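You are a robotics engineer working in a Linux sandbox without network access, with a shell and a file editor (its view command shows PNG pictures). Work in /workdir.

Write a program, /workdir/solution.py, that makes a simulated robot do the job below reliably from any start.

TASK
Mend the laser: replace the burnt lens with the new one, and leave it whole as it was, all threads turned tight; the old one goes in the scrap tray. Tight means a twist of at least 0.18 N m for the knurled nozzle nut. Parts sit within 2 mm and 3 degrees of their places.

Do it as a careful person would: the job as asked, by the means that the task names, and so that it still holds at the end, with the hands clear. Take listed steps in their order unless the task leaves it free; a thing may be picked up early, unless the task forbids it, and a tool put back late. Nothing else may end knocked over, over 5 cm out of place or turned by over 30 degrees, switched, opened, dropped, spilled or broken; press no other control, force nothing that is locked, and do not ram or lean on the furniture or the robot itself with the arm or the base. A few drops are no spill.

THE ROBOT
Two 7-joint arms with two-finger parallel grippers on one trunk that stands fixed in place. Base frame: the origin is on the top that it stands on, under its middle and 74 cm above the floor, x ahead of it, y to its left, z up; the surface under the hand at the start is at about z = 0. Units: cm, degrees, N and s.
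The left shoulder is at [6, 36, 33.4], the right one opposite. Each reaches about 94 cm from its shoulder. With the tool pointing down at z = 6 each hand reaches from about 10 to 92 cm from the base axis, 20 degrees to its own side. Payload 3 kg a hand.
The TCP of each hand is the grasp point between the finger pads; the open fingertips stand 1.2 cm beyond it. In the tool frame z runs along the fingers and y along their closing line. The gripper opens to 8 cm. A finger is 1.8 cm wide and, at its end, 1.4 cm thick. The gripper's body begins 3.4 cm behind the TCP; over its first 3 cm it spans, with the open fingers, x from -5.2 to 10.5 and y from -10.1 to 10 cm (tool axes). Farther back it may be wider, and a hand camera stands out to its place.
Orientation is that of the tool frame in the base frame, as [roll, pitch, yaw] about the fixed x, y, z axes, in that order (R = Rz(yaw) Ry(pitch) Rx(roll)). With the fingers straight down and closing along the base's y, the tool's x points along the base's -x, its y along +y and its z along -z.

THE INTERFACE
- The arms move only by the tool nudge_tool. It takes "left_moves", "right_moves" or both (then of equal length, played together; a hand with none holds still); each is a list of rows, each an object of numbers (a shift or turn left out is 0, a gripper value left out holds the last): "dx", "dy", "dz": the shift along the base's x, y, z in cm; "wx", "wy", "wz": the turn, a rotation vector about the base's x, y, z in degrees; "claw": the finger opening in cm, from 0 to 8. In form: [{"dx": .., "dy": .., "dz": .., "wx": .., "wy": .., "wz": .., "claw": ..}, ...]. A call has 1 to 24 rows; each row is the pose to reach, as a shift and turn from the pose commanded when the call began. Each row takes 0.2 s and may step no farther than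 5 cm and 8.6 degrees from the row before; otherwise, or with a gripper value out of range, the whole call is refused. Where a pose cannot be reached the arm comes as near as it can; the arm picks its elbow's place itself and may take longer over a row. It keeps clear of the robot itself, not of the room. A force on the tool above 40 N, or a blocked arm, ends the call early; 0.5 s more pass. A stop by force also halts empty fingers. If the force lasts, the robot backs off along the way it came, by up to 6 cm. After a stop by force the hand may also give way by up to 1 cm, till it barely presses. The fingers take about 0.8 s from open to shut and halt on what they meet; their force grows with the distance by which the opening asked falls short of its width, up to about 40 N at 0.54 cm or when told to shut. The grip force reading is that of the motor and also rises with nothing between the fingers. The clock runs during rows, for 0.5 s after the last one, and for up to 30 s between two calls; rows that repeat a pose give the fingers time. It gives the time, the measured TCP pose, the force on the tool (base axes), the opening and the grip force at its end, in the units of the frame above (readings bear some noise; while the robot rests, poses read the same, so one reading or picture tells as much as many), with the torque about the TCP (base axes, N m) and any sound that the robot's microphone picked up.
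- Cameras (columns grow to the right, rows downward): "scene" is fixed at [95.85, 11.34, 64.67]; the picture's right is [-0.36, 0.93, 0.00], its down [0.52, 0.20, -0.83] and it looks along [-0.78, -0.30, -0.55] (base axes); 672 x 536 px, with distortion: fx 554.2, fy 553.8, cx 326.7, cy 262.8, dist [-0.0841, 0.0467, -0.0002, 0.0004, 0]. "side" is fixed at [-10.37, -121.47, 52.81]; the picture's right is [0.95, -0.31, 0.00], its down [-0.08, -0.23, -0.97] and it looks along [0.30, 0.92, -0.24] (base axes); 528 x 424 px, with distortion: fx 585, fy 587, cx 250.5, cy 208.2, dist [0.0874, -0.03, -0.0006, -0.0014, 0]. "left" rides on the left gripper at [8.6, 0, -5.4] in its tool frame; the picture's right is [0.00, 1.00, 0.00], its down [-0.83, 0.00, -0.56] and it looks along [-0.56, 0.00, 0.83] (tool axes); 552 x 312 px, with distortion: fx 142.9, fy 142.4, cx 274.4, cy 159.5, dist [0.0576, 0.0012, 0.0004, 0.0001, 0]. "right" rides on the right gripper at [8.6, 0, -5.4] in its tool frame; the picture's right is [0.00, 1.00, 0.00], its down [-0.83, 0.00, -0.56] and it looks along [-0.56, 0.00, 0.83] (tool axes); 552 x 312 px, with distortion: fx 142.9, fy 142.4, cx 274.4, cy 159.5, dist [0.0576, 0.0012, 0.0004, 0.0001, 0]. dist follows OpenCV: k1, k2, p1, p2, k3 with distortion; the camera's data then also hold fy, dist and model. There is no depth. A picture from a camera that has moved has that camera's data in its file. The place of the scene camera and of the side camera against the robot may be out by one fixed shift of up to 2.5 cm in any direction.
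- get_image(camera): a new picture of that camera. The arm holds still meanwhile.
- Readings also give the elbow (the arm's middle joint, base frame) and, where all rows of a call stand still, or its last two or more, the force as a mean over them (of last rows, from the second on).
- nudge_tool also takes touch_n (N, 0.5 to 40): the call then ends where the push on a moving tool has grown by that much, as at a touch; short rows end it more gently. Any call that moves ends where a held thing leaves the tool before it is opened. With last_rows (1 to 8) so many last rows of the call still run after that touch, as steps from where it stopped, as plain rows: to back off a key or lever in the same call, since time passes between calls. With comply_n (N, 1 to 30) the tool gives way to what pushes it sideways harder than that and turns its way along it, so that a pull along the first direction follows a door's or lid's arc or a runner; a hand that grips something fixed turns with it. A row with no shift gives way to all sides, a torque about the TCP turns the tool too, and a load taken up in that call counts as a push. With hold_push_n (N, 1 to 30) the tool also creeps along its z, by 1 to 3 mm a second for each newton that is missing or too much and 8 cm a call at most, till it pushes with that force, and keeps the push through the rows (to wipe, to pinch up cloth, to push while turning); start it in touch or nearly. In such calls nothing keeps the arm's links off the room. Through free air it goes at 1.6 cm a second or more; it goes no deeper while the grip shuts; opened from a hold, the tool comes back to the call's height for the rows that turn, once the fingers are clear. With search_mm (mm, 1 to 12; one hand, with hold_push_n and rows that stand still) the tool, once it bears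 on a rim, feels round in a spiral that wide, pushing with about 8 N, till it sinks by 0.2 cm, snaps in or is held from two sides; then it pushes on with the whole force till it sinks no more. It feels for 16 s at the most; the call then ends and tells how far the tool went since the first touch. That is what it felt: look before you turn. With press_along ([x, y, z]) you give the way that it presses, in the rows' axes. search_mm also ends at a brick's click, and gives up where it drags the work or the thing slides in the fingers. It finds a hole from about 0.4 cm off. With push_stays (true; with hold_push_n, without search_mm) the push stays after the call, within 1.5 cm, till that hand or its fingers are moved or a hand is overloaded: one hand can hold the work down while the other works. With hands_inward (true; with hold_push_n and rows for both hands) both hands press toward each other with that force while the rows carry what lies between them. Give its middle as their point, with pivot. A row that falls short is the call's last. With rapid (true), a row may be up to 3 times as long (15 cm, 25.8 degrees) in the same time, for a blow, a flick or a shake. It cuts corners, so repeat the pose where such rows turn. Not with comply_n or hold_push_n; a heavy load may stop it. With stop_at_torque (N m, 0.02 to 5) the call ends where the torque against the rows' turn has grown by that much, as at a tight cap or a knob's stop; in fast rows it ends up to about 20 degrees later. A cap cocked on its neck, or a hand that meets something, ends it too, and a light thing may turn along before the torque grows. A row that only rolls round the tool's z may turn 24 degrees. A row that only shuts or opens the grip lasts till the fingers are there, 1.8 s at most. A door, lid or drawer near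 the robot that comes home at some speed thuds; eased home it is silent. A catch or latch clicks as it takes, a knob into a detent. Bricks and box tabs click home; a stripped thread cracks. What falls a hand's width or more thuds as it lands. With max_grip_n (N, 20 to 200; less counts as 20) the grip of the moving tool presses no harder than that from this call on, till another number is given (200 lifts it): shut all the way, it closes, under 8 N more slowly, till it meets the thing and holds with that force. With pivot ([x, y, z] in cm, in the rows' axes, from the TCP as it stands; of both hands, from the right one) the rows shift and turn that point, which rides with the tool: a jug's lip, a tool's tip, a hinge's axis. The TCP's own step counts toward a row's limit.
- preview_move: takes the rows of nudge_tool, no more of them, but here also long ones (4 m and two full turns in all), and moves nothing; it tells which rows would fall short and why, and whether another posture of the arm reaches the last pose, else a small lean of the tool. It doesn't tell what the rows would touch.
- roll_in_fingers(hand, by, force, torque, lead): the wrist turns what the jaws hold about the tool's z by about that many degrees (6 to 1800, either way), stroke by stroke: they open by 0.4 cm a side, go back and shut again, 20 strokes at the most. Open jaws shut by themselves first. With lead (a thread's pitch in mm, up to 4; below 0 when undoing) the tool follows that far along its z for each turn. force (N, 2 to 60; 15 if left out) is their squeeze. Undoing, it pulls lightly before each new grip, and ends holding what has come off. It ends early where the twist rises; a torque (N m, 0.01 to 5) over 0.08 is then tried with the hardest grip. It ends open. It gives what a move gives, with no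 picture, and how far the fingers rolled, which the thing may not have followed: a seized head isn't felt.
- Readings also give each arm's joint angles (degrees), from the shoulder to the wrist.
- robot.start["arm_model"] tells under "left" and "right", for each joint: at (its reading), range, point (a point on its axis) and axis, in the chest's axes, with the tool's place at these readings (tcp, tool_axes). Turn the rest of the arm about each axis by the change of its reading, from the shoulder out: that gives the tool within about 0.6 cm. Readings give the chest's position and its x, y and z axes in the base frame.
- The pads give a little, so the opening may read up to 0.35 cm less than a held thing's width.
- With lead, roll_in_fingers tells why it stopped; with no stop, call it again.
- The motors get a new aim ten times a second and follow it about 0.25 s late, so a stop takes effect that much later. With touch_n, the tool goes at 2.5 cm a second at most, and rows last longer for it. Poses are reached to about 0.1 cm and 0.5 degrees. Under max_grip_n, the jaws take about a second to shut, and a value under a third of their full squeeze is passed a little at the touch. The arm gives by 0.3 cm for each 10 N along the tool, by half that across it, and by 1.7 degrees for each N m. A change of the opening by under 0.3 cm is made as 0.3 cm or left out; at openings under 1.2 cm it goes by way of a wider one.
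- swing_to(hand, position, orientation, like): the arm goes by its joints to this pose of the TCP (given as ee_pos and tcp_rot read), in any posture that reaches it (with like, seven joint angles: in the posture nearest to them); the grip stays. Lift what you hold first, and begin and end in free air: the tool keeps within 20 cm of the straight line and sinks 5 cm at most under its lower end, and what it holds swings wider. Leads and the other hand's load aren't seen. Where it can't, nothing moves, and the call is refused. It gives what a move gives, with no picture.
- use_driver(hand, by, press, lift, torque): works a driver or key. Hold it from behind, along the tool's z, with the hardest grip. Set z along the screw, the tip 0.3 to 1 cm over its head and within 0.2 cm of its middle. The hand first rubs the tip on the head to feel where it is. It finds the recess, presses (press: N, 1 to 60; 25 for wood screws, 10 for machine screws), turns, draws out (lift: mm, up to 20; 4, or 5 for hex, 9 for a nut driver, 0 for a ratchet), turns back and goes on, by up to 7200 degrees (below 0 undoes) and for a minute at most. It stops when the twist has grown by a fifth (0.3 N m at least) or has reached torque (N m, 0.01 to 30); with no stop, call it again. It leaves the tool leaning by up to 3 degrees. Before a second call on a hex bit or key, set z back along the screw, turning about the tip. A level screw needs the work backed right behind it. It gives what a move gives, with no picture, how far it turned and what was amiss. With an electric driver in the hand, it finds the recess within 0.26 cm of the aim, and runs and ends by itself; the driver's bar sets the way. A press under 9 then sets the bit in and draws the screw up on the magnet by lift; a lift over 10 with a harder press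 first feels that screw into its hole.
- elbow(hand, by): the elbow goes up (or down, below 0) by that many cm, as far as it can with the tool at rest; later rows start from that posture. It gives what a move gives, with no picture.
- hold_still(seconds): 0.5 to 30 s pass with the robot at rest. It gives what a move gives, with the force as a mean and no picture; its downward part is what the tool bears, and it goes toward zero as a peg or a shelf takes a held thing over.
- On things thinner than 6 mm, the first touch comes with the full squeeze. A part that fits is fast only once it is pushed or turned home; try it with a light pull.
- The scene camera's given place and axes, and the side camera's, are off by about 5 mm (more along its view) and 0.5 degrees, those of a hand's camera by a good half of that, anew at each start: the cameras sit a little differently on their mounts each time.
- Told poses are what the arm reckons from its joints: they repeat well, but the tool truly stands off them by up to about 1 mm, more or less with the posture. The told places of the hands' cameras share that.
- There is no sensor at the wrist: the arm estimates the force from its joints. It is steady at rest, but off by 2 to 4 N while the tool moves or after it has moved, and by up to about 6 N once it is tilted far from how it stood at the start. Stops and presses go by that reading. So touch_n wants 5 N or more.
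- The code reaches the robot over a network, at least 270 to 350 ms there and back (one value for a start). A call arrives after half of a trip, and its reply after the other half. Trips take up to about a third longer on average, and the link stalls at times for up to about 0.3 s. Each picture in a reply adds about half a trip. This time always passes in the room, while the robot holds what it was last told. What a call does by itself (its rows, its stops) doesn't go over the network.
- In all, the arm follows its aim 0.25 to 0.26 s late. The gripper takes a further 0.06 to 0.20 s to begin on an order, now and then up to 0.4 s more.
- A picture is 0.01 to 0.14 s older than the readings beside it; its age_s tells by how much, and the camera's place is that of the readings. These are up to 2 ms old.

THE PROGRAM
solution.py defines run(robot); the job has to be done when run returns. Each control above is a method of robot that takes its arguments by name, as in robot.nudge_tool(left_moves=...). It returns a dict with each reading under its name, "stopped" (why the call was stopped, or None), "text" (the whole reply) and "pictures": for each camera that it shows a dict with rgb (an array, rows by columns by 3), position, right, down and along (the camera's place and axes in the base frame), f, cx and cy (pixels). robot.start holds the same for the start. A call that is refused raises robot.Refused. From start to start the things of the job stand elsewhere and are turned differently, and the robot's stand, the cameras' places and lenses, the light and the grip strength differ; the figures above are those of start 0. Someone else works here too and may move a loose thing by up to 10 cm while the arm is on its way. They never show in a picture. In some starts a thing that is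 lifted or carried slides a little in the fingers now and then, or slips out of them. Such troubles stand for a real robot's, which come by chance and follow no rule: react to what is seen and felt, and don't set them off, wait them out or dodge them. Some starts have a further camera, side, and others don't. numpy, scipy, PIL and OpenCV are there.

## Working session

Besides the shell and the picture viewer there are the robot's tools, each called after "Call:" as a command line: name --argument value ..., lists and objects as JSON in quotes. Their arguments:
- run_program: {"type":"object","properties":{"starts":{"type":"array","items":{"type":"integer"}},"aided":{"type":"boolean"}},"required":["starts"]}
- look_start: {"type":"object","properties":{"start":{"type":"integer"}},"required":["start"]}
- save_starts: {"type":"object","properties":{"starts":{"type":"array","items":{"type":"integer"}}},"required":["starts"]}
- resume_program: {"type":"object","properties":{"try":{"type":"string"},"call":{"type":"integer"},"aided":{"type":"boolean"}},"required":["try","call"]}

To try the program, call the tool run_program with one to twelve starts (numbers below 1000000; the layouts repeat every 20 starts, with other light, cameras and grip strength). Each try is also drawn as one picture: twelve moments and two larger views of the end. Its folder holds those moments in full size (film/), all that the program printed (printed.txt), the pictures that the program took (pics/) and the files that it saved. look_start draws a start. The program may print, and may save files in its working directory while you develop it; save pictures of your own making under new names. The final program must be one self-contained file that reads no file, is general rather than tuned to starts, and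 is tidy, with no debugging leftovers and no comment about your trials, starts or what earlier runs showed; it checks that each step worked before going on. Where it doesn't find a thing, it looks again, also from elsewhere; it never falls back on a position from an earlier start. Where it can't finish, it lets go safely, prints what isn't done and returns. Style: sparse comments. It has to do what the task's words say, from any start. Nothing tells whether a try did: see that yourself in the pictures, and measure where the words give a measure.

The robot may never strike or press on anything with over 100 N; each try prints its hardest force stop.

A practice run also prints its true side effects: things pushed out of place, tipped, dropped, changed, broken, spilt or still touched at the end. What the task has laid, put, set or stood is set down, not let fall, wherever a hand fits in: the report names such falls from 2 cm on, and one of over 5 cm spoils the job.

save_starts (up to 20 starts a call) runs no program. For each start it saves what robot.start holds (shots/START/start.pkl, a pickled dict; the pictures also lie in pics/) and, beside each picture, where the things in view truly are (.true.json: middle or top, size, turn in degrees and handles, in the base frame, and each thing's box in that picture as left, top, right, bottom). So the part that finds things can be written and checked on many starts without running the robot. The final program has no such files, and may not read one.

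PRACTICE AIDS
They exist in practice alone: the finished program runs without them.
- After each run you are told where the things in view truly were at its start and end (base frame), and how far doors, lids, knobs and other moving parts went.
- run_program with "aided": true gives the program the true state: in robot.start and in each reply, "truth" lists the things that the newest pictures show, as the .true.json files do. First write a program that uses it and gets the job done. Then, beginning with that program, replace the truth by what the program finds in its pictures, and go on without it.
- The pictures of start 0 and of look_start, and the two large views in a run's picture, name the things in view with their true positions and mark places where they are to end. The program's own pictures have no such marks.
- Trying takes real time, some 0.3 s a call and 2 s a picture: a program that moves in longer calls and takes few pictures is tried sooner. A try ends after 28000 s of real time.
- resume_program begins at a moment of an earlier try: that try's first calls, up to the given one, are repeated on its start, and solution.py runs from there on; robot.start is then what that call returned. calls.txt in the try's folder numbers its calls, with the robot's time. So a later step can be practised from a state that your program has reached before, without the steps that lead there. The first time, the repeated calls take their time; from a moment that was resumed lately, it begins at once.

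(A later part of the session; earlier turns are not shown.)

View /workdir/v/m.png

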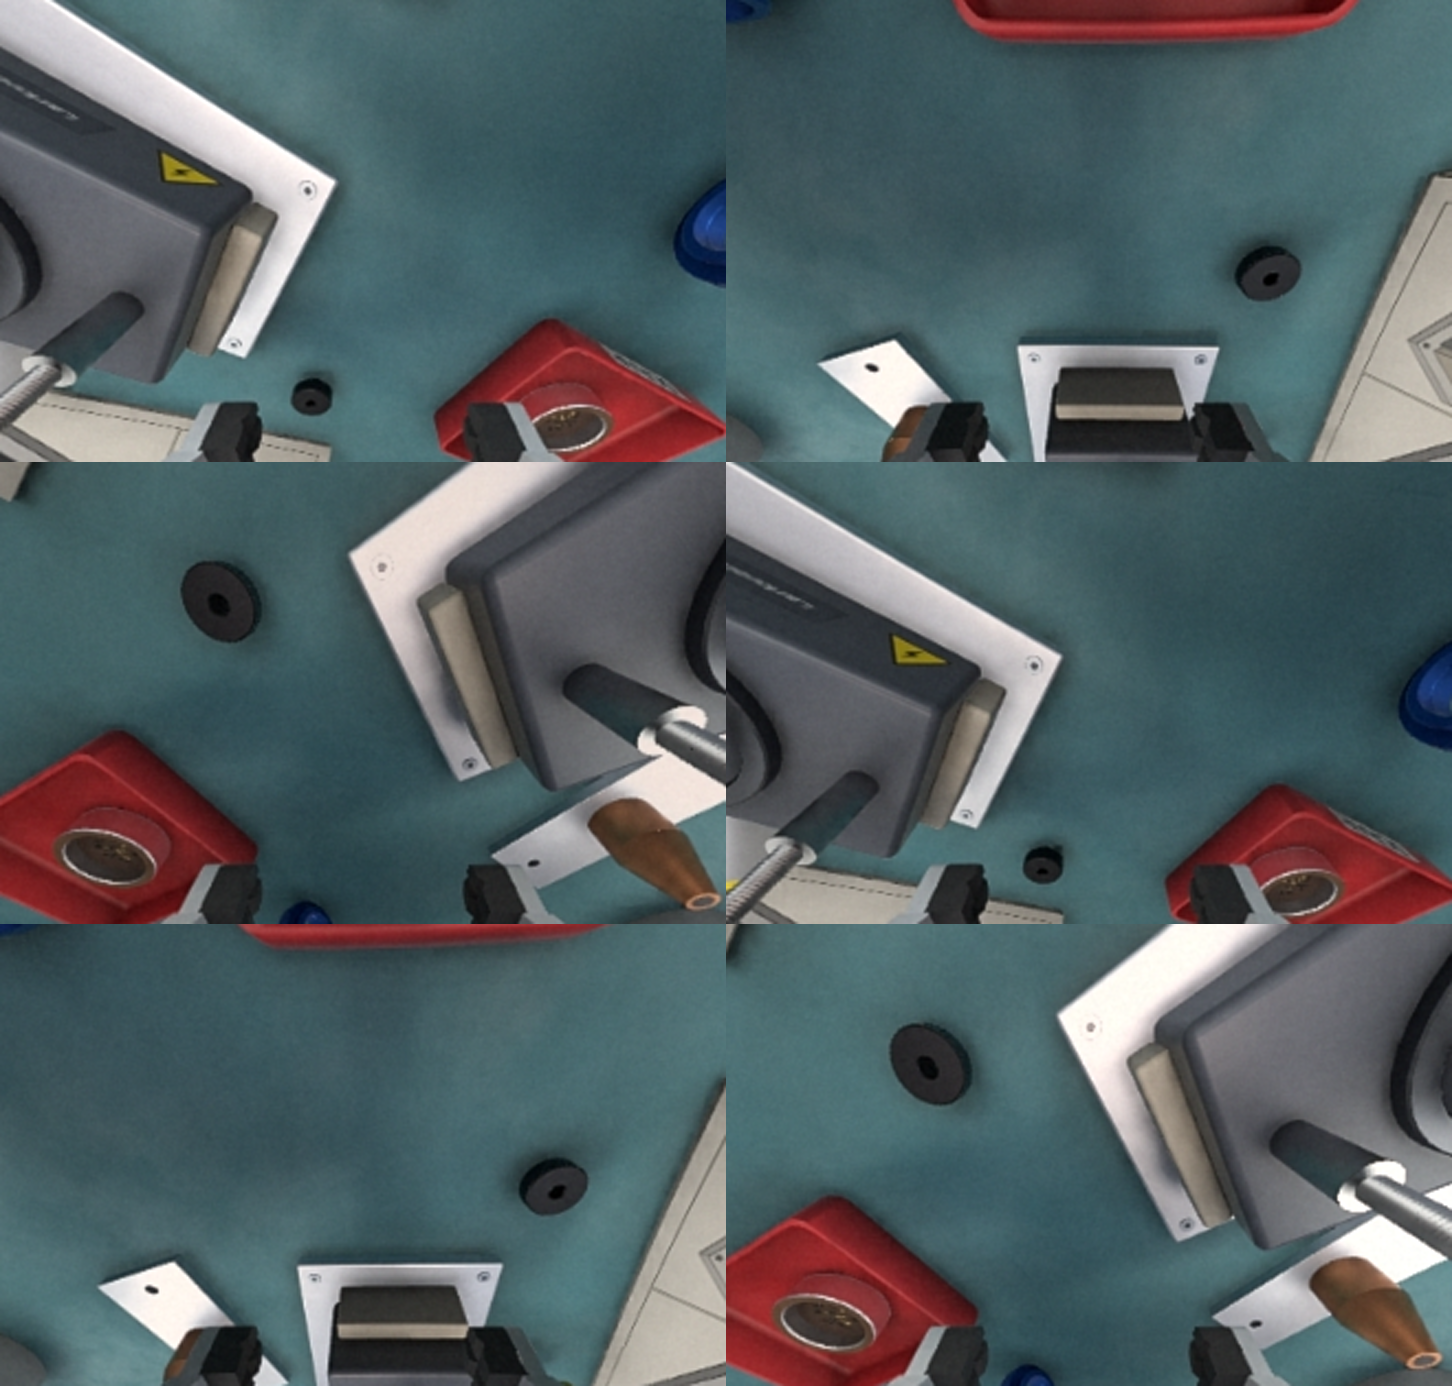

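```bash
cd /workdir && wc -l src/*.py && cat build.sh && cat src/a_head.py src/b_shapes.py
```

```text
   95 src/a_head.py
  143 src/b_shapes.py
  240 src/c_vision.py
   70 src/d_room.py
  282 src/e_arm.py
  806 src/f_job.py
   73 src/z_debug.py
 1709 total
#!/bin/bash
cd /workdir
if [ "$1" = final ]; then cat src/[a-f]_*.py > solution.py; else cat src/[a-f]_*.py src/z_debug.py $1 > solution.py; fi
python3 -c "import ast;ast.parse(open('solution.py').read())" && python3 -c "import solution" && rm -f log.txt calls.pkl
"""Replace the burnt lens of the laser head: take it apart, swap the lens, rebuild it, tighten it.

Lengths are in cm, angles in degrees; poses are 4x4 matrices in the base frame.
"""
from collections import namedtuple
from contextlib import suppress
from itertools import chain, islice

import cv2
import numpy as np
from scipy import ndimage
from scipy.spatial.transform import Rotation

inv, norm = np.linalg.inv, np.linalg.norm

# The laser head, measured from the middle of its foot.
LENS_Z, RING_Z, PLATE_Z, NUT_Z = 6.0, 7.3, 9.0, 9.8
STUD_YS, STUD_TOP = (-5.5, 5.5), 11.2
PITCH, THREAD_DEPTH = 0.1, 0.63
TRAY_FLOOR = 0.4

ABOVE_NOZZLE = 12.15  # the TCP's height at a nut; it keeps the palm off the nozzle's tip
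NUT_OPENING = 3.25  # any wider, and a finger brushes the nozzle as the wrist rolls
MIN_LEAN = -22  # any farther, and the hand's camera meets the table
TIGHT = 0.2  # N m

ALL_EDGES = "top bottom sides"


# ---------------------------------------------------------------- poses

def pose(xyz=(0, 0, 0), turn=(0, 0, 0)):
    T = np.eye(4)
    T[:3, :3] = Rotation.from_rotvec(turn, degrees=True).as_matrix()
    T[:3, 3] = xyz
    return T


def upright(xyz, yaw=0.0):
    return pose(xyz, (0, 0, yaw))


def tool_pose(xyz, yaw, lean=0.0):
    """Fingers down. At yaw 0 they close along y, with the camera on the -x side."""
    return upright(xyz, yaw) @ pose(turn=(0, 180 + lean, 0))


def raised(T, dz):
    return pose((0, 0, dz)) @ T


def backed(T, dz):
    """A tool pose drawn back by dz in height, slanting the way that the tool leans."""
    return pose(dz * np.r_[-0.75 * T[:2, 2], 1]) @ T


def apply(T, points):
    return np.asarray(points, float) @ T[:3, :3].T + T[:3, 3]


def turn_between(A, B):
    return Rotation.from_matrix(B[:3, :3] @ A[:3, :3].T).as_rotvec(degrees=True)


def yaw_of(T):
    return np.degrees(np.arctan2(-T[0, 1], T[1, 1]))


def tilt_of(T):
    return np.degrees(np.arccos(np.clip(T[2, 2], -1, 1)))


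def righting_lean(held):
    """The tool's lean at which a thing with this pose in the tool frame stands upright."""
    return wrap(np.degrees(np.arctan2(held[0, 2], -held[2, 2])) - 60) + 60


def alike(A, B):
    return norm((A - B)[:3, 3]) < 3 and norm(turn_between(A, B)) < 11 + 14 * (abs(A[2, 2] - B[2, 2]) < 0.01)


def wrap(angle):
    return (angle + 180) % 360 - 180


def grid(xs, ys, zs):
    axes = np.meshgrid(xs, ys, zs, indexing="ij")
    return np.stack(axes, -1).reshape(-1, 3).astype(float)


def circle(r, z, n=16, y=0.0):
    a = np.arange(n) * 2 * np.pi / n
    return np.c_[r * np.cos(a), y + r * np.sin(a), np.full(n, z)]


# ---------------------------------------------------------------- shapes

class Solid:
    def contains(self, P, grow=0.0):
        return self.overshoot(P).max(-1) < grow

    def distance(self, P):
        q = self.overshoot(P)
        return norm(np.maximum(q, 0), axis=-1) + np.minimum(q.max(-1), 0)


class Box(Solid):
    def __init__(self, lo, hi, edges="top"):
        self.lo, self.hi, self.edges = np.minimum(lo, hi), np.maximum(lo, hi), edges

    def overshoot(self, P):
        return np.maximum(self.lo - P, P - self.hi)

    def skin(self, spacing):
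        P = grid(*(np.linspace(a, b, int((b - a) / spacing) + 2) for a, b in zip(self.lo, self.hi)))
        return P[~self.contains(P, -0.01)]

    def outline(self, eye, edges):
        """Points and tangents along the rims."""
        for z in [self.hi[2]] * ("top" in edges) + [self.lo[2]] * ("bottom" in edges):
            for k in (0, 1):
                along = np.arange(self.lo[k] + 0.4, self.hi[k] - 0.3, 0.3)
                for side in (self.lo, self.hi):
                    P = np.tile([side[0], side[1], z], (len(along), 1)).astype(float)
                    P[:, k] = along
                    yield P, np.tile(np.eye(3)[k], (len(along), 1))


class Round(Solid):
    """An upright cylinder or cone, with an optional bore."""

    def __init__(self, z0, z1, r0, r1=None, y=0.0, bore=0.0, edges=ALL_EDGES):
        self.z0, self.z1, self.r0, self.r1 = z0, z1, r0, r0 if r1 is None else r1
        self.y, self.bore, self.edges = y, bore, edges
        self.lo, self.hi = np.array([-r0, y - r0, z0]), np.array([r0, y + r0, z1])

    def radius(self, z):
        return np.interp(z, (self.z0, self.z1), (self.r0, self.r1))

    def overshoot(self, P):
        z = P[..., 2]
        return np.stack([np.hypot(P[..., 0], P[..., 1] - self.y) - self.radius(z),
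                         np.maximum(self.z0 - z, z - self.z1)], -1)

    def skin(self, spacing):
        return np.vstack([circle(self.radius(z), z, int(6.3 * self.r0 / spacing) + 6, self.y)
                          for z in np.linspace(self.z0, self.z1, int((self.z1 - self.z0) / spacing) + 2)])

    def outline(self, eye, edges):
        rims = [(self.r1, self.z1), (self.bore, self.z1)] * ("top" in edges)
        rims += [(self.r0, self.z0), (self.bore, self.z0)] * ("bottom" in edges)
        for r, z in rims:
            if r:
                P = circle(r, z, int(14 + 24 * r), self.y)
                yield P, np.c_[self.y - P[:, 1], P[:, 0], np.zeros(len(P))] / r
        slope = (self.r1 - self.r0) / (self.z1 - self.z0)
        cos = (self.r0 + slope * (eye[2] - self.z0)) / np.hypot(eye[0], eye[1] - self.y)
        if "sides" in edges and abs(cos) < 0.9:
            h = np.arange(0.2, self.z1 - self.z0 - 0.1, 0.2)[:, None]
            for a in np.arctan2(eye[1] - self.y, eye[0]) + np.arccos(cos) * np.array([1, -1]):
                out = np.array([np.cos(a), np.sin(a), 0])
                up = slope * out + (0, 0, 1)
                yield self.r0 * out + (0, self.y, self.z0) + h * up, np.tile(up, (len(h), 1))


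def skin(solids, spacing=1.2):
    return np.vstack([solid.skin(spacing) for solid in solids])


def distance_to(things, points):
    """The signed distance of points from things given as (kind, pose)."""
    return np.min([solid.distance(apply(inv(T), points)) for kind, T in things for solid in kind.solids], 0)


class Kind:
    """A kind of thing: its solids and its look as (colour, points).

    A loose part is gripped by its waist, with the TCP at grip_z when it stands. Its look is given
    about the waist, and tilts are the ways in which it may come to lie.
    """

    def __init__(self, solids, look, width=0.0, waist=0.0, grip_z=0.0, tilts=(0,)):
        self.solids, self.look, self.width = solids, look, width
        self.waist, self.grip_z, self.tilts = waist, grip_z, tilts
        self.height = max(s.hi[2] for s in solids)
        self.round = all(isinstance(s, Round) for s in solids)


def patch(colour, inner, outer):
    return [(colour, circle(inner, 0.3, 8)), ("not " + colour, circle(outer, 0, 12))]


NUT = Kind([Round(0, 0.65, 0.75, edges=""), Round(0.65, 1.62, 1.28, edges="bottom sides"),
            Round(1.4, 1.62, 1.24, bore=0.35, edges="top")],
           patch("black", 0.7, 2.2), 2.6, 1.1, 1.75, (0, 44, 90, 180))
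RING = Kind([Round(0, 0.6, 2.05, bore=1.5, edges=""), Round(0.6, 1.7, 2.6, bore=1.5)],
            patch("blue", 2.05, 3.8), 5.2, 1.15, 2.0, (0, 45, 90, 180))
CELL = [Round(0, 1.9, 2.6, bore=2.1, edges="top sides")]
LENS = Kind(CELL, patch("glass", 1.2, 3.2) + [("steel", circle(2.35, 0.8, 12))], 5.2, 0.95, 1.97, (0, 30, 90))
BURNT = Kind(CELL, patch("soot", 1.2, 3.6), 5.2, 0.95, 1.97, (0, 30, 90))
PLATE = Kind([Box((-2.7, -6.9, 0), (2.7, 6.9, 0.8)), Round(0.8, 3.1, 1.57, edges="sides"),
              Round(3.1, 6.03, 1.57, 0.63, edges="top sides")],
             patch("copper", 0.8, 4.0), 3.2, 2.6, 2.9, (0, 112))
TRAY = Kind([Box((5.1 * s, -6.5, 0), (5.5 * s, 6.5, 2.8)) for s in (-1, 1)]
            + [Box((-5.5, 6.1 * s, 0), (5.5, 6.5 * s, 2.8)) for s in (-1, 1)]
            + [Box((-5.5, -6.5, 0), (5.5, 6.5, TRAY_FLOOR), "")],
            [("red", grid((-4.6, -2, 2, 4.6), (-5.6, -2, 2, 5.6), 2.6)),
             ("table", np.r_[grid((-6.8, 6.8), (-5, 0, 5), 2), grid((-4, 0, 4), (-7.8, 7.8), 2)])])
BODY = Kind([Box((-6, -10, 0), (6, 10, 0.8)), Box((-4, -7, 0), (4, 7, 6), ""),
             Box((-3.2, -8.2, 0), (3.2, 8.2, 4), ""), Box((4, -1.9, 0), (11.7, 1.9, 5.2), ""),
             Round(6, 6.6, 3.25, edges="")]
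            + [Round(6, STUD_TOP, 0.5, y=y, edges="") for y in STUD_YS], [])
HEAD = Kind(BODY.solids + [Round(6, 9, 2.6, edges="")],
            [("copper", circle(0.7, 12.5, 8)),
             ("dim", np.vstack([circle(0.8, 11.4, 8, y) for y in STUD_YS])),
             ("steel", grid((-2.1, 2.1), (-3.6, -2.6, 2.6, 3.6), 9.8)),
             ("steel", grid((-5.3, 5.3), (-9.3, 9.3), 0.8)),
             ("yellow", grid((10.4, 11), (-0.4, 0.4), 3.6))])
PLATE_PLACE = pose((0, 0, PLATE_Z))
NUT_PLACES = [pose((0, y, NUT_Z)) for y in STUD_YS]
WHOLE_HEAD = [(HEAD, np.eye(4)), (PLATE, PLATE_PLACE)] + [(NUT, p) for p in NUT_PLACES]


def fingers(opening):
    y = opening / 2
    return [box for s in (-1, 1) for box in (
        Box((-0.95, s * (y - 0.05), -1.0), (0.95, s * (y + 1.45), 1.2)),
        Box((-1.05, s * (y + 0.3), -2.0), (1.05, s * (y + 2.2), -0.4)),
        Box((-1.1, s * (y + 0.3), -3.4), (1.1, s * (y + 2.7), -1.6)))]


PALM = [Box((-3.2, -10.2, -12), (3.2, 10.2, -3.4)), Box((-5.3, -2.2, -9), (0, 2.2, -4.5))]
HAND_CAMERA = [Box((6.8, -1.8, -9), (11, 1.8, -4.5)), Box((3, -1, -12), (9, 1, -7))]
HAND_SKIN = np.r_[skin(PALM + HAND_CAMERA), skin([Round(-30, -12, 6.5)], 3)]
WRIST_SKIN = np.r_[skin([Round(-24, 6, 7.2)], 3),
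                   apply(pose(turn=(90, 0, 0)), skin([Round(-13, 13, 5.5)], 3))]
```

```bash
cd /workdir && cat src/c_vision.py
```

```text
# ---------------------------------------------------------------- seeing

def ramp(v, zero, one):
    return np.clip((v - zero) / (one - zero), 0, 1)


def camera_pose(picture):
    T = np.eye(4)
    T[:3] = np.array([picture[k] for k in ("right", "down", "along", "position")]).T
    return T


class Camera:
    """A hand camera: its told place on the tool, the error of that, and the table's colour in it."""

    def __init__(self, mount):
        self.mount = mount
        self.error = np.zeros(6)
        self.table = None


class View:
    def __init__(self, picture, camera, opening):
        self.camera, self.opening = camera, opening
        self.told = camera_pose(picture)
        self.tool = self.told @ inv(camera.mount)
        self.focal = np.array([picture["f"], picture.get("fy", picture["f"])])
        self.centre = np.array([picture["cx"], picture["cy"]])
        self.dist = picture.get("dist", np.zeros(5))
        self.rgb = cv2.GaussianBlur(picture["rgb"].astype(np.float32), (0, 0), 0.7)
        self.size = np.array(self.rgb.shape[1::-1])
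        self.open = self._unhidden()
        self.colours = self._colours()

    def frame(self):
        return self.told @ pose(self.camera.error[:3], self.camera.error[3:])

    def project(self, points):
        c = apply(inv(self.frame()), points)
        x, y = np.moveaxis(c[..., :2] / np.maximum(c[..., 2:], 1e-3), -1, 0).clip(-4, 4)
        k1, k2, p1, p2, k3 = self.dist
        r2 = x * x + y * y
        g = 1 + r2 * (k1 + r2 * (k2 + r2 * k3))
        u = x * g + 2 * p1 * x * y + p2 * (r2 + 2 * x * x)
        v = y * g + 2 * p2 * x * y + p1 * (r2 + 2 * y * y)
        return np.where(c[..., 2:] > 0.5, np.stack([u, v], -1) * self.focal + self.centre, -99)

    def sample(self, image, points):
        """The image's values at these points, and which of them are in sight."""
        uv = np.rint(self.project(points)).astype(int)
        u, v = np.moveaxis(np.clip(uv, 0, self.size - 1), -1, 0)
        return image[v, u], self.open[v, u]

    def _unhidden(self):
        mask = np.zeros(self.rgb.shape[:2], np.uint8)
        mask[3:int(0.87 * self.size[1]), 3:-3] = 1
        for box in fingers(self.opening):
            corners = self.project(apply(self.tool, grid(*zip(box.lo, box.hi))))
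            cv2.fillConvexPoly(mask, cv2.convexHull(np.rint(corners).astype(np.int32)), 0)
        return cv2.erode(mask, np.ones((5, 5), np.uint8)) > 0

    def _colours(self):
        """Soft colour classes, taken relative to the table top."""
        log = np.log(self.rgb + 6)
        f = np.dstack([log[..., 0] - log[..., 1], log[..., 2] - log[..., 1], log[..., 1]])
        if self.camera.table is None:
            values, seen = self.sample(f, grid(np.arange(5, 50, 1.5), np.arange(-35, 35, 1.5), 0))
            close = norm(values[seen, None, :2] - values[seen, :2], axis=-1) < 0.08
            self.camera.table = np.median(values[seen][close[close.sum(1).argmax()]], axis=0)
        alike = self.open & (norm((f - self.camera.table)[..., :2], axis=-1) < 0.13)
        table = np.median(f[alike], axis=0) if alike.mean() > 0.05 else self.camera.table
        red, blue, light = np.moveaxis(f - table, -1, 0)
        grey = ramp(red, 0.08, 0.2) * ramp(red, 0.8, 0.6) * ramp(abs(blue + 0.02), 0.28, 0.18)
        colours = {
            "table": ramp(abs(red), 0.19, 0.11) * ramp(abs(blue), 0.13, 0.07)
            * ramp(light, -1.2, -0.8) * ramp(light, 0.45, 0.3),
            "steel": grey * ramp(light, -0.45, -0.05),
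            "dim": ramp(light, 0.1, -0.5),
            "black": ramp(light, -0.45, -0.8) * ramp(red, 0.6, 0.45) * ramp(blue, 0.3, 0.18),
            "glass": ramp(blue - 0.15 * red, 0.04, 0.1) * ramp(blue, 0.4, 0.25) * ramp(light, -0.7, -0.4),
            "soot": ramp(red, 0.3, 0.4) * ramp(red, 1.0, 0.8) * ramp(blue, -0.035, -0.08)
            * ramp(light, 0.3, 0.0),
            "blue": ramp(blue, 0.25, 0.45),
            "red": ramp(red, 0.9, 1.2) * ramp(blue, -0.3, -0.15),
            "copper": ramp(red, 0.35, 0.5) * ramp(blue, -0.1, -0.22) * ramp(blue, -0.9, -0.7),
            "yellow": ramp(blue, -0.2, -0.5),
        }
        return {**colours, **{"not " + name: 1 - image for name, image in colours.items()}}

    def nearest_edges(self, uv, normal, reach):
        """Offsets along the normals to the most telling edge, and its weight."""
        steps = np.arange(-reach - 1, reach + 1.01, 0.5)
        at = (uv[:, None] + steps[:, None] * normal[:, None]).astype(np.float32)
        profile = cv2.remap(self.rgb, at[..., 0], at[..., 1], cv2.INTER_CUBIC,
                            borderMode=cv2.BORDER_REPLICATE)
        g = norm(profile[:, 2:] - profile[:, :-2], axis=-1)
        peaks = (g[:, 1:-1] >= g[:, :-2]) & (g[:, 1:-1] > g[:, 2:])
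        merit = peaks * np.sqrt(g[:, 1:-1]) * np.exp(-(steps[2:-2] / reach) ** 2)
        k, rows = merit.argmax(1), np.arange(len(uv))
        a, b, c = g[rows, k], g[rows, k + 1], g[rows, k + 2]
        offset = steps[k + 2] + 0.25 * (c - a) / np.maximum(2 * b - a - c, 1e-3)
        return offset.clip(-reach, reach), peaks[rows, k] * ramp(b, 3, 20)


def likeness(views, look, centres, yaw=0.0):
    """How well the pictures match a look placed at each centre, from 0 to 1."""
    scores = []
    for colour, points in look:
        P = centres[:, None] + apply(upright((0, 0, 0), yaw), points)
        total, count = 0.0, 0.0
        for view in views:
            values, seen = view.sample(view.colours[colour], P)
            total, count = total + (values * seen).mean(1), count + seen.mean(1)
        scores.append(total / np.maximum(count, 0.75))
    return np.prod(np.array(scores) + 0.02, axis=0) ** (1 / len(scores))


def search(views, kind, around, radius):
    """The best upright pose of the head or the tray near a point, and its likeness."""
    offsets = np.arange(-radius, radius + 0.01, 0.4)
    centres = grid(around[0] + offsets, around[1] + offsets, 0)
    colour, points = kind.look[0]
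    centres = centres[np.argsort(-likeness(views, [(colour, points[::2])], centres))[:1200]]
    turns = np.arange(0, 360, 4)
    scores = np.array([likeness(views, kind.look, centres, yaw) for yaw in turns])
    i, j = np.nonzero(scores >= scores.max() - 0.02)
    best = np.unravel_index(scores.argmax(), scores.shape)
    near = (norm(centres[j] - centres[best[1]], axis=1) < 2) & (abs(i - best[0]) < 4)
    return upright(centres[j[near]].mean(0), turns[i[near]].mean()), scores.max()


def patches(views, kind, centres):
    """Where among centres a part of this kind seems to lie, the likeliest place first."""
    scores = likeness(views, kind.look, centres) if views else np.zeros(0)
    while scores.max(initial=0) > 0.45:
        apart = norm(centres - centres[scores.argmax()], axis=1)
        yield centres[(apart < 1.5) & (scores > scores.max() - 0.05)].mean(0)
        scores[apart < 4] = 0


def visible_outline(view, pieces, T, others):
    """Outline points and tangents, in the frame T, of pieces given as (kind, pose in T)."""
    eye = view.frame()[:3, 3]
    points, tangents = [], []
    for kind, place in pieces:
        fallen = tilt_of(T @ place) > 25
        for solid in kind.solids:
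            for P, D in solid.outline(apply(inv(T @ place), eye), ALL_EDGES if fallen else solid.edges):
                points.append(apply(place, P))
                tangents.append(D @ place[:3, :3].T)
    points, tangents = np.vstack(points), np.vstack(tangents)
    P = apply(T, points)
    seen = view.sample(view.open, P)[1]
    rays = (eye - P) / norm(eye - P, axis=1, keepdims=True)
    marched = P[:, None] + np.r_[0.15:2:0.15, 2:18:0.4][:, None] * rays[:, None]
    for kind, place in [(k, T @ p) for k, p in pieces] + list(others):
        Q = apply(inv(place), marched)
        lo, hi = Q.min(0), Q.max(0)
        for solid in kind.solids:
            steps = np.all((hi > solid.lo) & (lo < solid.hi), axis=1)
            seen &= ~solid.contains(Q[:, steps], -0.02).any(1)
    return points[seen], tangents[seen]


Fit = namedtuple("Fit", "pose support")
ON_TABLE, LOOSE = (1, 1, 1e-3, 1e-3, 1e-3, 10), (1, 1, 1, 20, 20, 20)


def fit(views, pieces, start, slack=ON_TABLE, others=(), calibrate=False, reaches=(5, 3, 2, 1.5, 1.5)):
    """Move a model until its outline lies on the pictures' edges.

    slack gives the expected error of start along and about its own axes. With calibrate the
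    camera's mounting error is solved for as well.
    """
    camera = views[0].camera
    spread = np.r_[slack, (0.3, 0.3, 0.3, 0.4, 0.4, 0.4) if calibrate else ()]
    x = np.r_[np.zeros(6), camera.error if calibrate else ()]

    def placed(x):
        if calibrate:
            camera.error = x[6:]
        return start @ pose(x[:3], x[3:6])

    for reach in reaches:
        T, matches = placed(x), []
        for view in views:
            P, D = visible_outline(view, pieces, T, others)
            if len(P):
                uv = view.project(apply(T, P))
                normal = (view.project(apply(T, P + 0.02 * D)) - uv)[:, ::-1] * (1, -1)
                normal /= norm(normal, axis=1, keepdims=True) + 1e-9
                offset, weight = view.nearest_edges(uv, normal, reach)
                matches.append((view, P, normal, uv + offset[:, None] * normal, weight))
        if sum(len(m[1]) for m in matches) < 12:
            return Fit(start, 0.0)
        weight = np.concatenate([m[4] for m in matches])

        def misses(x):
            T = placed(x)
            return np.concatenate([((view.project(apply(T, P)) - edge) * normal).sum(1)
                                   for view, P, normal, edge, _ in matches])

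        r = misses(x)
        J = np.array([misses(x + 1e-3 * e) - r for e in np.eye(len(x))]).T / 1e-3
        step = np.zeros(len(x))
        for _ in range(8):
            w = weight / (1 + ((r + J @ step) / (0.3 * reach)) ** 2)
            H = J.T @ (J * w[:, None]) + np.diag(spread ** -2.0)
            step = -np.linalg.solve(H, J.T @ (w * r) + x / spread ** 2)
        x = x + step
    return Fit(placed(x), np.mean((abs(misses(x)) < 0.8) & (weight > 0.1)))


def fit_lying(views, kind, centre, things):
    """The pose of a part that lies near centre, any way up, on the table or on things."""
    points = skin(kind.solids, 0.5)

    def attempt(place, start, slack, **options):
        frame, support = fit(views, [(kind, place)], start, slack, **options)
        P = apply(frame @ place, points)
        gap = min(P[:, 2].min(), distance_to(things, P).min())
        support *= gap > -0.6
        merit = support - 0.6 * np.clip(abs(gap) - 0.2, 0, 0.5) + 0.08 * (slack is ON_TABLE)
        return merit, support, place, frame, slack

    rough = []
    for tilt in kind.tilts:
        place = pose(turn=(0, tilt, 0)) @ pose((0, 0, -kind.waist))
        lying = np.r_[centre[:2], -apply(place, points)[:, 2].min()]
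        symmetric = kind.round and tilt % 180 == 0
        starts = [(centre + (0, 0, dz), LOOSE) for dz in ((-1, 0, 1) if symmetric else (0,))]
        starts += [(lying, ON_TABLE)] * bool(centre[2] < 5)
        for yaw in [0] if symmetric else np.arange(0, 360, 45 if kind.round else 22.5):
            rough += [attempt(place, upright(at, yaw), slack, reaches=(7, 5, 3, 2)) for at, slack in starts]
    fine = [attempt(*a[2:], others=things, reaches=(3, 2, 1.5, 1.5))
            for a in sorted(rough, key=lambda a: a[0])[-6:]]
    _, support, place, frame, _ = max(fine, key=lambda a: a[0])
    return Fit(frame @ place, support)
```

```bash
cd /workdir && cat src/d_room.py src/e_arm.py
```

```text
# ---------------------------------------------------------------- free space

class Room:
    """Where the table is bare, and how far any point is from the things on it."""

    CELL, FAR, TALLEST = 0.5, 3.0, 27.0
    CORNER, SHAPE = np.array([-15.0, -75.0, 0.0]), (180, 256, 68)
    LEFT_LIMIT = 52.0  # a wall may stand just beyond the left shoulder
    NEAR_SIDE = 45.0  # a camera farther out may see in under things that lean back

    def __init__(self):
        self.bare = np.zeros(self.SHAPE[:2], bool)
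        self.axes = [c + self.CELL * np.arange(n) for c, n in zip(self.CORNER, self.SHAPE)]
        self.leeway = None
        self.distance = self.wary_distance = np.broadcast_to(self.axes[2] - self.TALLEST, self.SHAPE)

    def note(self, view):
        floor = grid(self.axes[0], self.axes[1], 0)
        table, seen = view.sample(view.colours["table"], floor)
        eye = view.frame()[:3, 3]
        steep = norm(floor[:, :2] - eye[:2], axis=1) < 2.2 * eye[2]
        if eye[0] < self.NEAR_SIDE:
            self.bare |= ((table > 0.5) & seen & steep).reshape(self.bare.shape)

    def build(self, things, explained):
        """things are obstacles; whatever else hides the table, explained aside, is taken as a mound.

        The table behind a broad thing does not count as free.
        In the wary map the mounds ahead of the robot are broader and steep at their left and right.
        """
        known = np.full(self.SHAPE, self.FAR, np.float32)
        covered = np.zeros(self.SHAPE[:2], bool)
        for (kind, T), in_the_way in [(t, True) for t in things] + [(t, False) for t in explained]:
            P = apply(T, skin(kind.solids))
            near = [np.nonzero((a > lo - self.FAR) & (a < hi + self.FAR))[0]
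                    for a, lo, hi in zip(self.axes, P.min(0), P.max(0))]
            d = distance_to([(kind, T)], grid(*(a[i] for a, i in zip(self.axes, near))))
            d = d.reshape([len(i) for i in near])
            covered[np.ix_(*near[:2])] |= (d < 0.2).any(2)
            if in_the_way:
                known[np.ix_(*near)] = np.minimum(known[np.ix_(*near)], d)
        spread = ndimage.distance_transform_edt
        level = self.bare | (spread(~covered) * self.CELL < 1.6)
        labels = ndimage.label(ndimage.binary_opening(level, iterations=2))[0]
        unknown = ndimage.binary_opening(labels != np.bincount(labels.ravel())[1:].argmax() + 1)
        ahead = self.axes[0][:, None] > 20
        unknown |= np.maximum.accumulate(ndimage.binary_opening(unknown & ahead, np.ones((6, 56))))
        self.leeway = (spread(~unknown) - spread(unknown)) * self.CELL
        self.distance = np.minimum(np.minimum(known, self.mounds(self.leeway)),
                                   self.LEFT_LIMIT - self.axes[1][:, None])
        broad = ndimage.maximum_filter(unknown & ahead, (1, 13))
        leeway = (spread(~broad) - spread(broad, sampling=(1, 6))) * self.CELL
        self.wary_distance = np.minimum(self.distance, self.mounds(leeway))

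    def mounds(self, leeway):
        s, z = leeway[..., None], self.axes[2]
        return np.maximum(np.maximum(s, z - self.TALLEST), (z - 2.5 + 1.8 * s) / np.hypot(1, 1.8))

    def lookup(self, field, points):
        index = np.moveaxis((points - self.CORNER) / self.CELL, -1, 0)[:field.ndim]
        return ndimage.map_coordinates(field, index, order=1, mode="nearest")

    def clearance(self, points, wary=False):
        """The least distance over the last axis of points."""
        return self.lookup(self.wary_distance if wary else self.distance, points).min(-1)

    def deep_in_mound(self, points):
        return self.lookup(self.leeway, points) < -3.5


# ---------------------------------------------------------------- arms

class Mishap(Exception):
    """A step went wrong in a way that another attempt may mend."""


class Hemmed(Mishap):
    """The arm itself, not its hand, kept a move from being made."""


class GiveUp(Exception):
    pass


class Arm:
    REST = {"left": (62, 28, 48), "right": (19, -82, 38)}
    EASY_TWIST = {"left": 12, "right": 0}  # of the upper arm; keeps the left elbow off the wall
    STROKE, ROLL_STEP = 285.0, 23.9
    SHOULDER_Z, UPPER_ARM, FOREARM, ELBOW_KINK = 33.4, 32.7, 39.3, 0.21
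    WRIST_BACK, WRIST_ASIDE = 20.7, 8.8

    def __init__(self, robot, side, readings):
        self.robot, self.side, self.readings = robot, side, readings
        model = robot.start["arm_model"][side]
        self.base = np.array(model["point"][0][:2]) + robot.start["chest position"][:2]
        self.wrist_range = model["range"][6]
        self.wrist_sign = -np.sign(np.dot(model["axis"][6], model["tool_axes"][2]))
        self.bias, self.bias_samples = np.zeros(3), []
        self.camera = Camera(inv(self.tool) @ camera_pose(robot.start["pictures"][side]))
        self.part = self.held = self.width = self.stopped = None
        self.blocked_at = []

    def reading(self, name):
        return self.readings[f"{self.side}_{name}"]

    @property
    def tool(self):
        turn = Rotation.from_euler("xyz", self.reading("tcp_rot"), degrees=True)
        return pose(self.bias + self.reading("ee_pos"), turn.as_rotvec(degrees=True))

    @property
    def opening(self):
        return self.reading("grip_width")

    def holding(self):
        return self.part is not None and abs(self.opening - self.width) < 0.5

    def holds_squarely(self):
        """Whether the fingers close across the waist of the part, at right angles to its axis."""
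        return abs(self.held[1, 2]) < 0.27 and abs(self.width - self.part.kind.width) < 0.35

    def holds_upright(self):
        return self.holds_squarely() and tilt_of(self.held) > 174 and norm(self.held[:2, 3]) < 0.5

    def call(self, name, **arguments):
        reply = getattr(self.robot, name)(**arguments)
        self.readings.update(reply)
        self.stopped = reply["stopped"]
        if self.part and not self.holding():
            raise Mishap(f"the {self.part.name} slipped")

    def nudge(self, rows, **options):
        self.call("nudge_tool", **{f"{self.side}_moves": rows}, **options)

    def look(self):
        picture = self.robot.get_image(camera=self.side)["pictures"][self.side]
        self.learn_bias(np.array(picture["position"]))
        return View(picture, self.camera, self.opening)

    def learn_bias(self, eye):
        """Split the camera's told place into its mount and a steady bias of the pose readings."""
        self.bias_samples.append(np.c_[np.eye(3), self.tool[:3, :3], eye - self.reading("ee_pos")])
        rows = np.vstack(self.bias_samples + [0.1 * np.eye(3, 7)])
        x = np.linalg.lstsq(rows[:, :6], rows[:, 6], rcond=None)[0]
        self.bias, self.camera.mount[:3, 3] = x[:3], x[3:]

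    def close(self):
        self.nudge([{"claw": 0}], max_grip_n=200)

    def open(self, width):
        self.part = self.held = None
        self.nudge([{"claw": width}])

    def spread(self, width):
        if abs(self.opening - width) > 0.3:
            self.open(width)

    def straighten(self):
        """Undo, with the tool at rest, the twist that turning the hand leaves in the upper arm."""
        twist = np.inf
        while True:
            like = np.array(self.reading("joint angles"))
            before, twist = twist, like[2] - self.EASY_TWIST[self.side]
            if not 18 < abs(twist) < abs(before) - 5:
                return
            like[[0, 2]] += np.clip(twist, -30, 30) * np.array([1, -1])
            try:
                self.call("swing_to", hand=self.side, position=self.tool[:3, 3].tolist(),
                          orientation=list(self.reading("tcp_rot")), like=like.tolist())
            except self.robot.Refused:
                return

    def radius(self, points):
        return norm(np.asarray(points)[..., :2] - self.base, axis=-1)

    def bearing(self, point):
        return np.degrees(np.arctan2(point[1] - self.base[1], point[0] - self.base[0]))

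    def within_reach(self, point):
        """The nearest point on the same bearing where the elbow stays ahead of the shoulder."""
        least = np.interp(point[2], (8, 20, 30, 40), (32, 39, 45, 48))
        radius = self.radius(point)
        return np.r_[self.base + (point[:2] - self.base) * np.clip(radius, least, 70) / radius, point[2]]

    def wrist_at(self, T):
        """The wrist's frame (z along the forearm, y along its hinge) and bend for the tool at T."""
        axis = T[:3, 2]
        centre = flange = T[:3, 3] - self.WRIST_BACK * axis
        for _ in range(3):
            out, rise = self.radius(centre), centre[2] - self.SHOULDER_Z
            span = np.hypot(out, rise)
            sag = (span ** 2 + self.FOREARM ** 2 - self.UPPER_ARM ** 2) / (2 * span * self.FOREARM)
            pitch = np.arctan2(rise, out) - np.arccos(min(sag, 1)) - self.ELBOW_KINK
            frame = upright(centre, self.bearing(centre)) @ pose(turn=(0, 90 - np.degrees(pitch), 0))
            aside = np.cross(axis, frame[:3, 1])
            centre = flange - self.WRIST_ASIDE * aside / norm(aside)
        x, _, z = axis @ frame[:3, :3]
        return frame, np.degrees(np.arctan2(x, z))

    def span(self, T):
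        """How far the wrist is from the shoulder."""
        centre = self.wrist_at(T)[0][:3, 3]
        return np.hypot(self.radius(centre), centre[2] - self.SHOULDER_Z)

    def lifted(self, T, dz):
        """T raised by dz, and moved out and ahead as far as the wrist needs to pass the shoulder."""
        outward = upright((0, 0, 0), self.bearing(T[:3, 3]) / 2)[:3, 0]
        T = raised(T, dz)
        while dz > 0 and self.span(T) < 24:
            T = pose(outward) @ T
        return T

    def wrist_turn(self, goal):
        """The turn about the vertical that leads to goal, and the wrist's room to spare there."""
        turn = wrap(yaw_of(goal) - yaw_of(self.tool)) + np.array([0, -360, 360])
        swing = wrap(self.bearing(goal[:3, 3]) - self.bearing(self.tool[:3, 3]))
        angle = self.reading("joint angles")[6] + self.wrist_sign * (turn - swing)
        spare = np.minimum(angle - self.wrist_range[0], self.wrist_range[1] - angle)
        return turn[spare.argmax()], spare.max()

    def line(self, goal, step, start=None, turn_step=8.0):
        """Poses on the way to goal, which runs evenly in radius, bearing and height."""
        start = self.tool if start is None else start
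        yaw = wrap(yaw_of(goal) - yaw_of(start))
        if abs(yaw) > 10:
            yaw = self.wrist_turn(goal)[0] - self.wrist_turn(start)[0]
        rest = turn_between(start, upright((0, 0, 0), -yaw) @ goal)
        a, b = (np.array([self.radius(T[:3, 3]), np.radians(self.bearing(T[:3, 3])), T[2, 3]])
                for T in (start, goal))
        length = norm((b - a) * (1, max(a[0], b[0]), 1))
        n = int(max(length / step, (abs(yaw) + norm(rest)) / turn_step)) + 1
        poses = []
        for f in np.arange(1, n + 1) / n:
            radius, angle, height = a + f * (b - a)
            T = upright((0, 0, 0), f * yaw) @ pose(turn=f * rest) @ start
            T[:3, 3] = np.r_[self.base + radius * np.array([np.cos(angle), np.sin(angle)]), height]
            poses.append(T)
        return poses

    @staticmethod
    def rows(start, poses):
        rows, last = [], np.zeros(3)
        for T in poses:
            turn = turn_between(start, T)
            other_way = turn * (1 - 360 / max(norm(turn), 1e-6))
            last = min(turn, other_way, key=lambda t: norm(t - last))
            values = np.r_[T[:3, 3] - start[:3, 3], last].tolist()
            rows.append(dict(zip(("dx", "dy", "dz", "wx", "wy", "wz"), values)))
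        return rows

    def can_follow(self, waypoints):
        poses = [self.tool]
        for T in waypoints:
            poses += self.line(T, 15, poses[-1], 60)
        reply = self.robot.preview_move(**{f"{self.side}_moves": self.rows(poses[0], poses[1:25])})
        return "fall short" not in reply["text"]

    def slide(self, goal, step=4.0, **options):
        """Go straight toward goal, as far as nothing stops the hand."""
        poses = [self.tool] + self.line(goal, step) + [goal] * (1 + (step > 1))
        for i in range(0, len(poses) - 1, 20):
            self.nudge(self.rows(poses[i], poses[i + 1:i + 21]), **options)
            if self.stopped:
                return

    def miss(self, goal):
        return norm(goal[:3, 3] - self.tool[:3, 3]) + 0.1 * norm(turn_between(self.tool, goal))

    def move(self, goal, step=4.0, **options):
        for _ in range(2):
            self.slide(goal, step, **options)
            if self.miss(goal) < 0.5:
                return
            if "blocked" in (self.stopped or ""):
                self.blocked_at.append(goal)
                raise Hemmed(f"the {self.side} arm was blocked")
        if self.stopped:
            raise Mishap(f"the {self.side} hand met something")
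        raise Hemmed(f"the {self.side} hand fell short")

    def was_blocked_near(self, T):
        return any(norm((T - at)[:3, 3]) < 8 and norm(turn_between(T, at)) < 30 for at in self.blocked_at)

    def fly(self, goal):
        """Move through free air, minding the posture on the way."""
        for T in self.line(goal, 45, turn_step=125):
            self.move(T, 3.0 if self.part else 4.5)
            self.straighten()

    def settle(self, goal, within=0.04):
        for _ in range(4):
            self.slide(goal, 0.5)
            error = self.tool[:3, 3] - goal[:3, 3]
            if norm(error[:2]) < within and norm(turn_between(self.tool, goal)) < 0.5:
                return

    def lower(self, goal, force=6.0, beyond=0.25):
        """Go down gently until something carries the load; gives the height left above goal."""
        for push in (force, force + 3):
            self.slide(raised(goal, -beyond), 0.15, touch_n=push)
            gap = self.tool[2, 3] - goal[2, 3]
            if gap < 0.12:
                break
        return gap

    def feel_in(self, goal, within_mm):
        self.nudge([{"dz": 0}] * 3, hold_push_n=8, search_mm=within_mm, press_along=[0, 0, -1])
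        return self.tool[2, 3] - goal[2, 3]

    @staticmethod
    def roll_rows(angle, rise=0.0, step=ROLL_STEP):
        n = int(abs(angle) / step) + 1
        return [{"wz": float(angle * k / n), "dz": float(rise * k / n)} for k in range(1, n + 1)]

    def roll(self, angle):
        self.nudge(self.roll_rows(angle))

    def swivel(self, angle):
        """Roll in free air."""
        self.roll(angle)
        self.straighten()

    def wind_up_angle(self, way):
        """The roll to where a whole stroke (way 1: anticlockwise from above) can begin."""
        centred = self.wrist_sign * (np.mean(self.wrist_range) - self.reading("joint angles")[6])
        return centred - way * self.STROKE / 2

    def stroke(self, angle, step=ROLL_STEP, **options):
        """Turn a gripped nut along its thread."""
        start = self.tool
        self.nudge(self.roll_rows(angle, PITCH * angle / 360, step), **options)
        if self.stopped or norm((self.tool - start)[:3, 3]) > 0.6:
            raise Mishap("the hand met something while turning a nut")

    def twist(self):
        """The torque against a clockwise turn."""
        return self.reading("wrist_torque")[2]

    def regrip(self, way, height):
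        """Let go of the nut, wind the wrist up and take the nut again at this height."""
        rows = self.roll_rows(self.wind_up_angle(way), height - self.tool[2, 3])
        self.part = self.held = None
        self.nudge([{"claw": NUT_OPENING}] + rows + [{**rows[-1], "claw": 0}], max_grip_n=200)
        if abs(self.opening - NUT.width) > 0.4:
            raise Mishap("the fingers missed the nut")

    def pulls_free(self, distance):
        start = self.tool
        self.slide(raised(start, distance), 0.15, touch_n=7)
        return self.tool[2, 3] - start[2, 3] > 0.75 * distance
```

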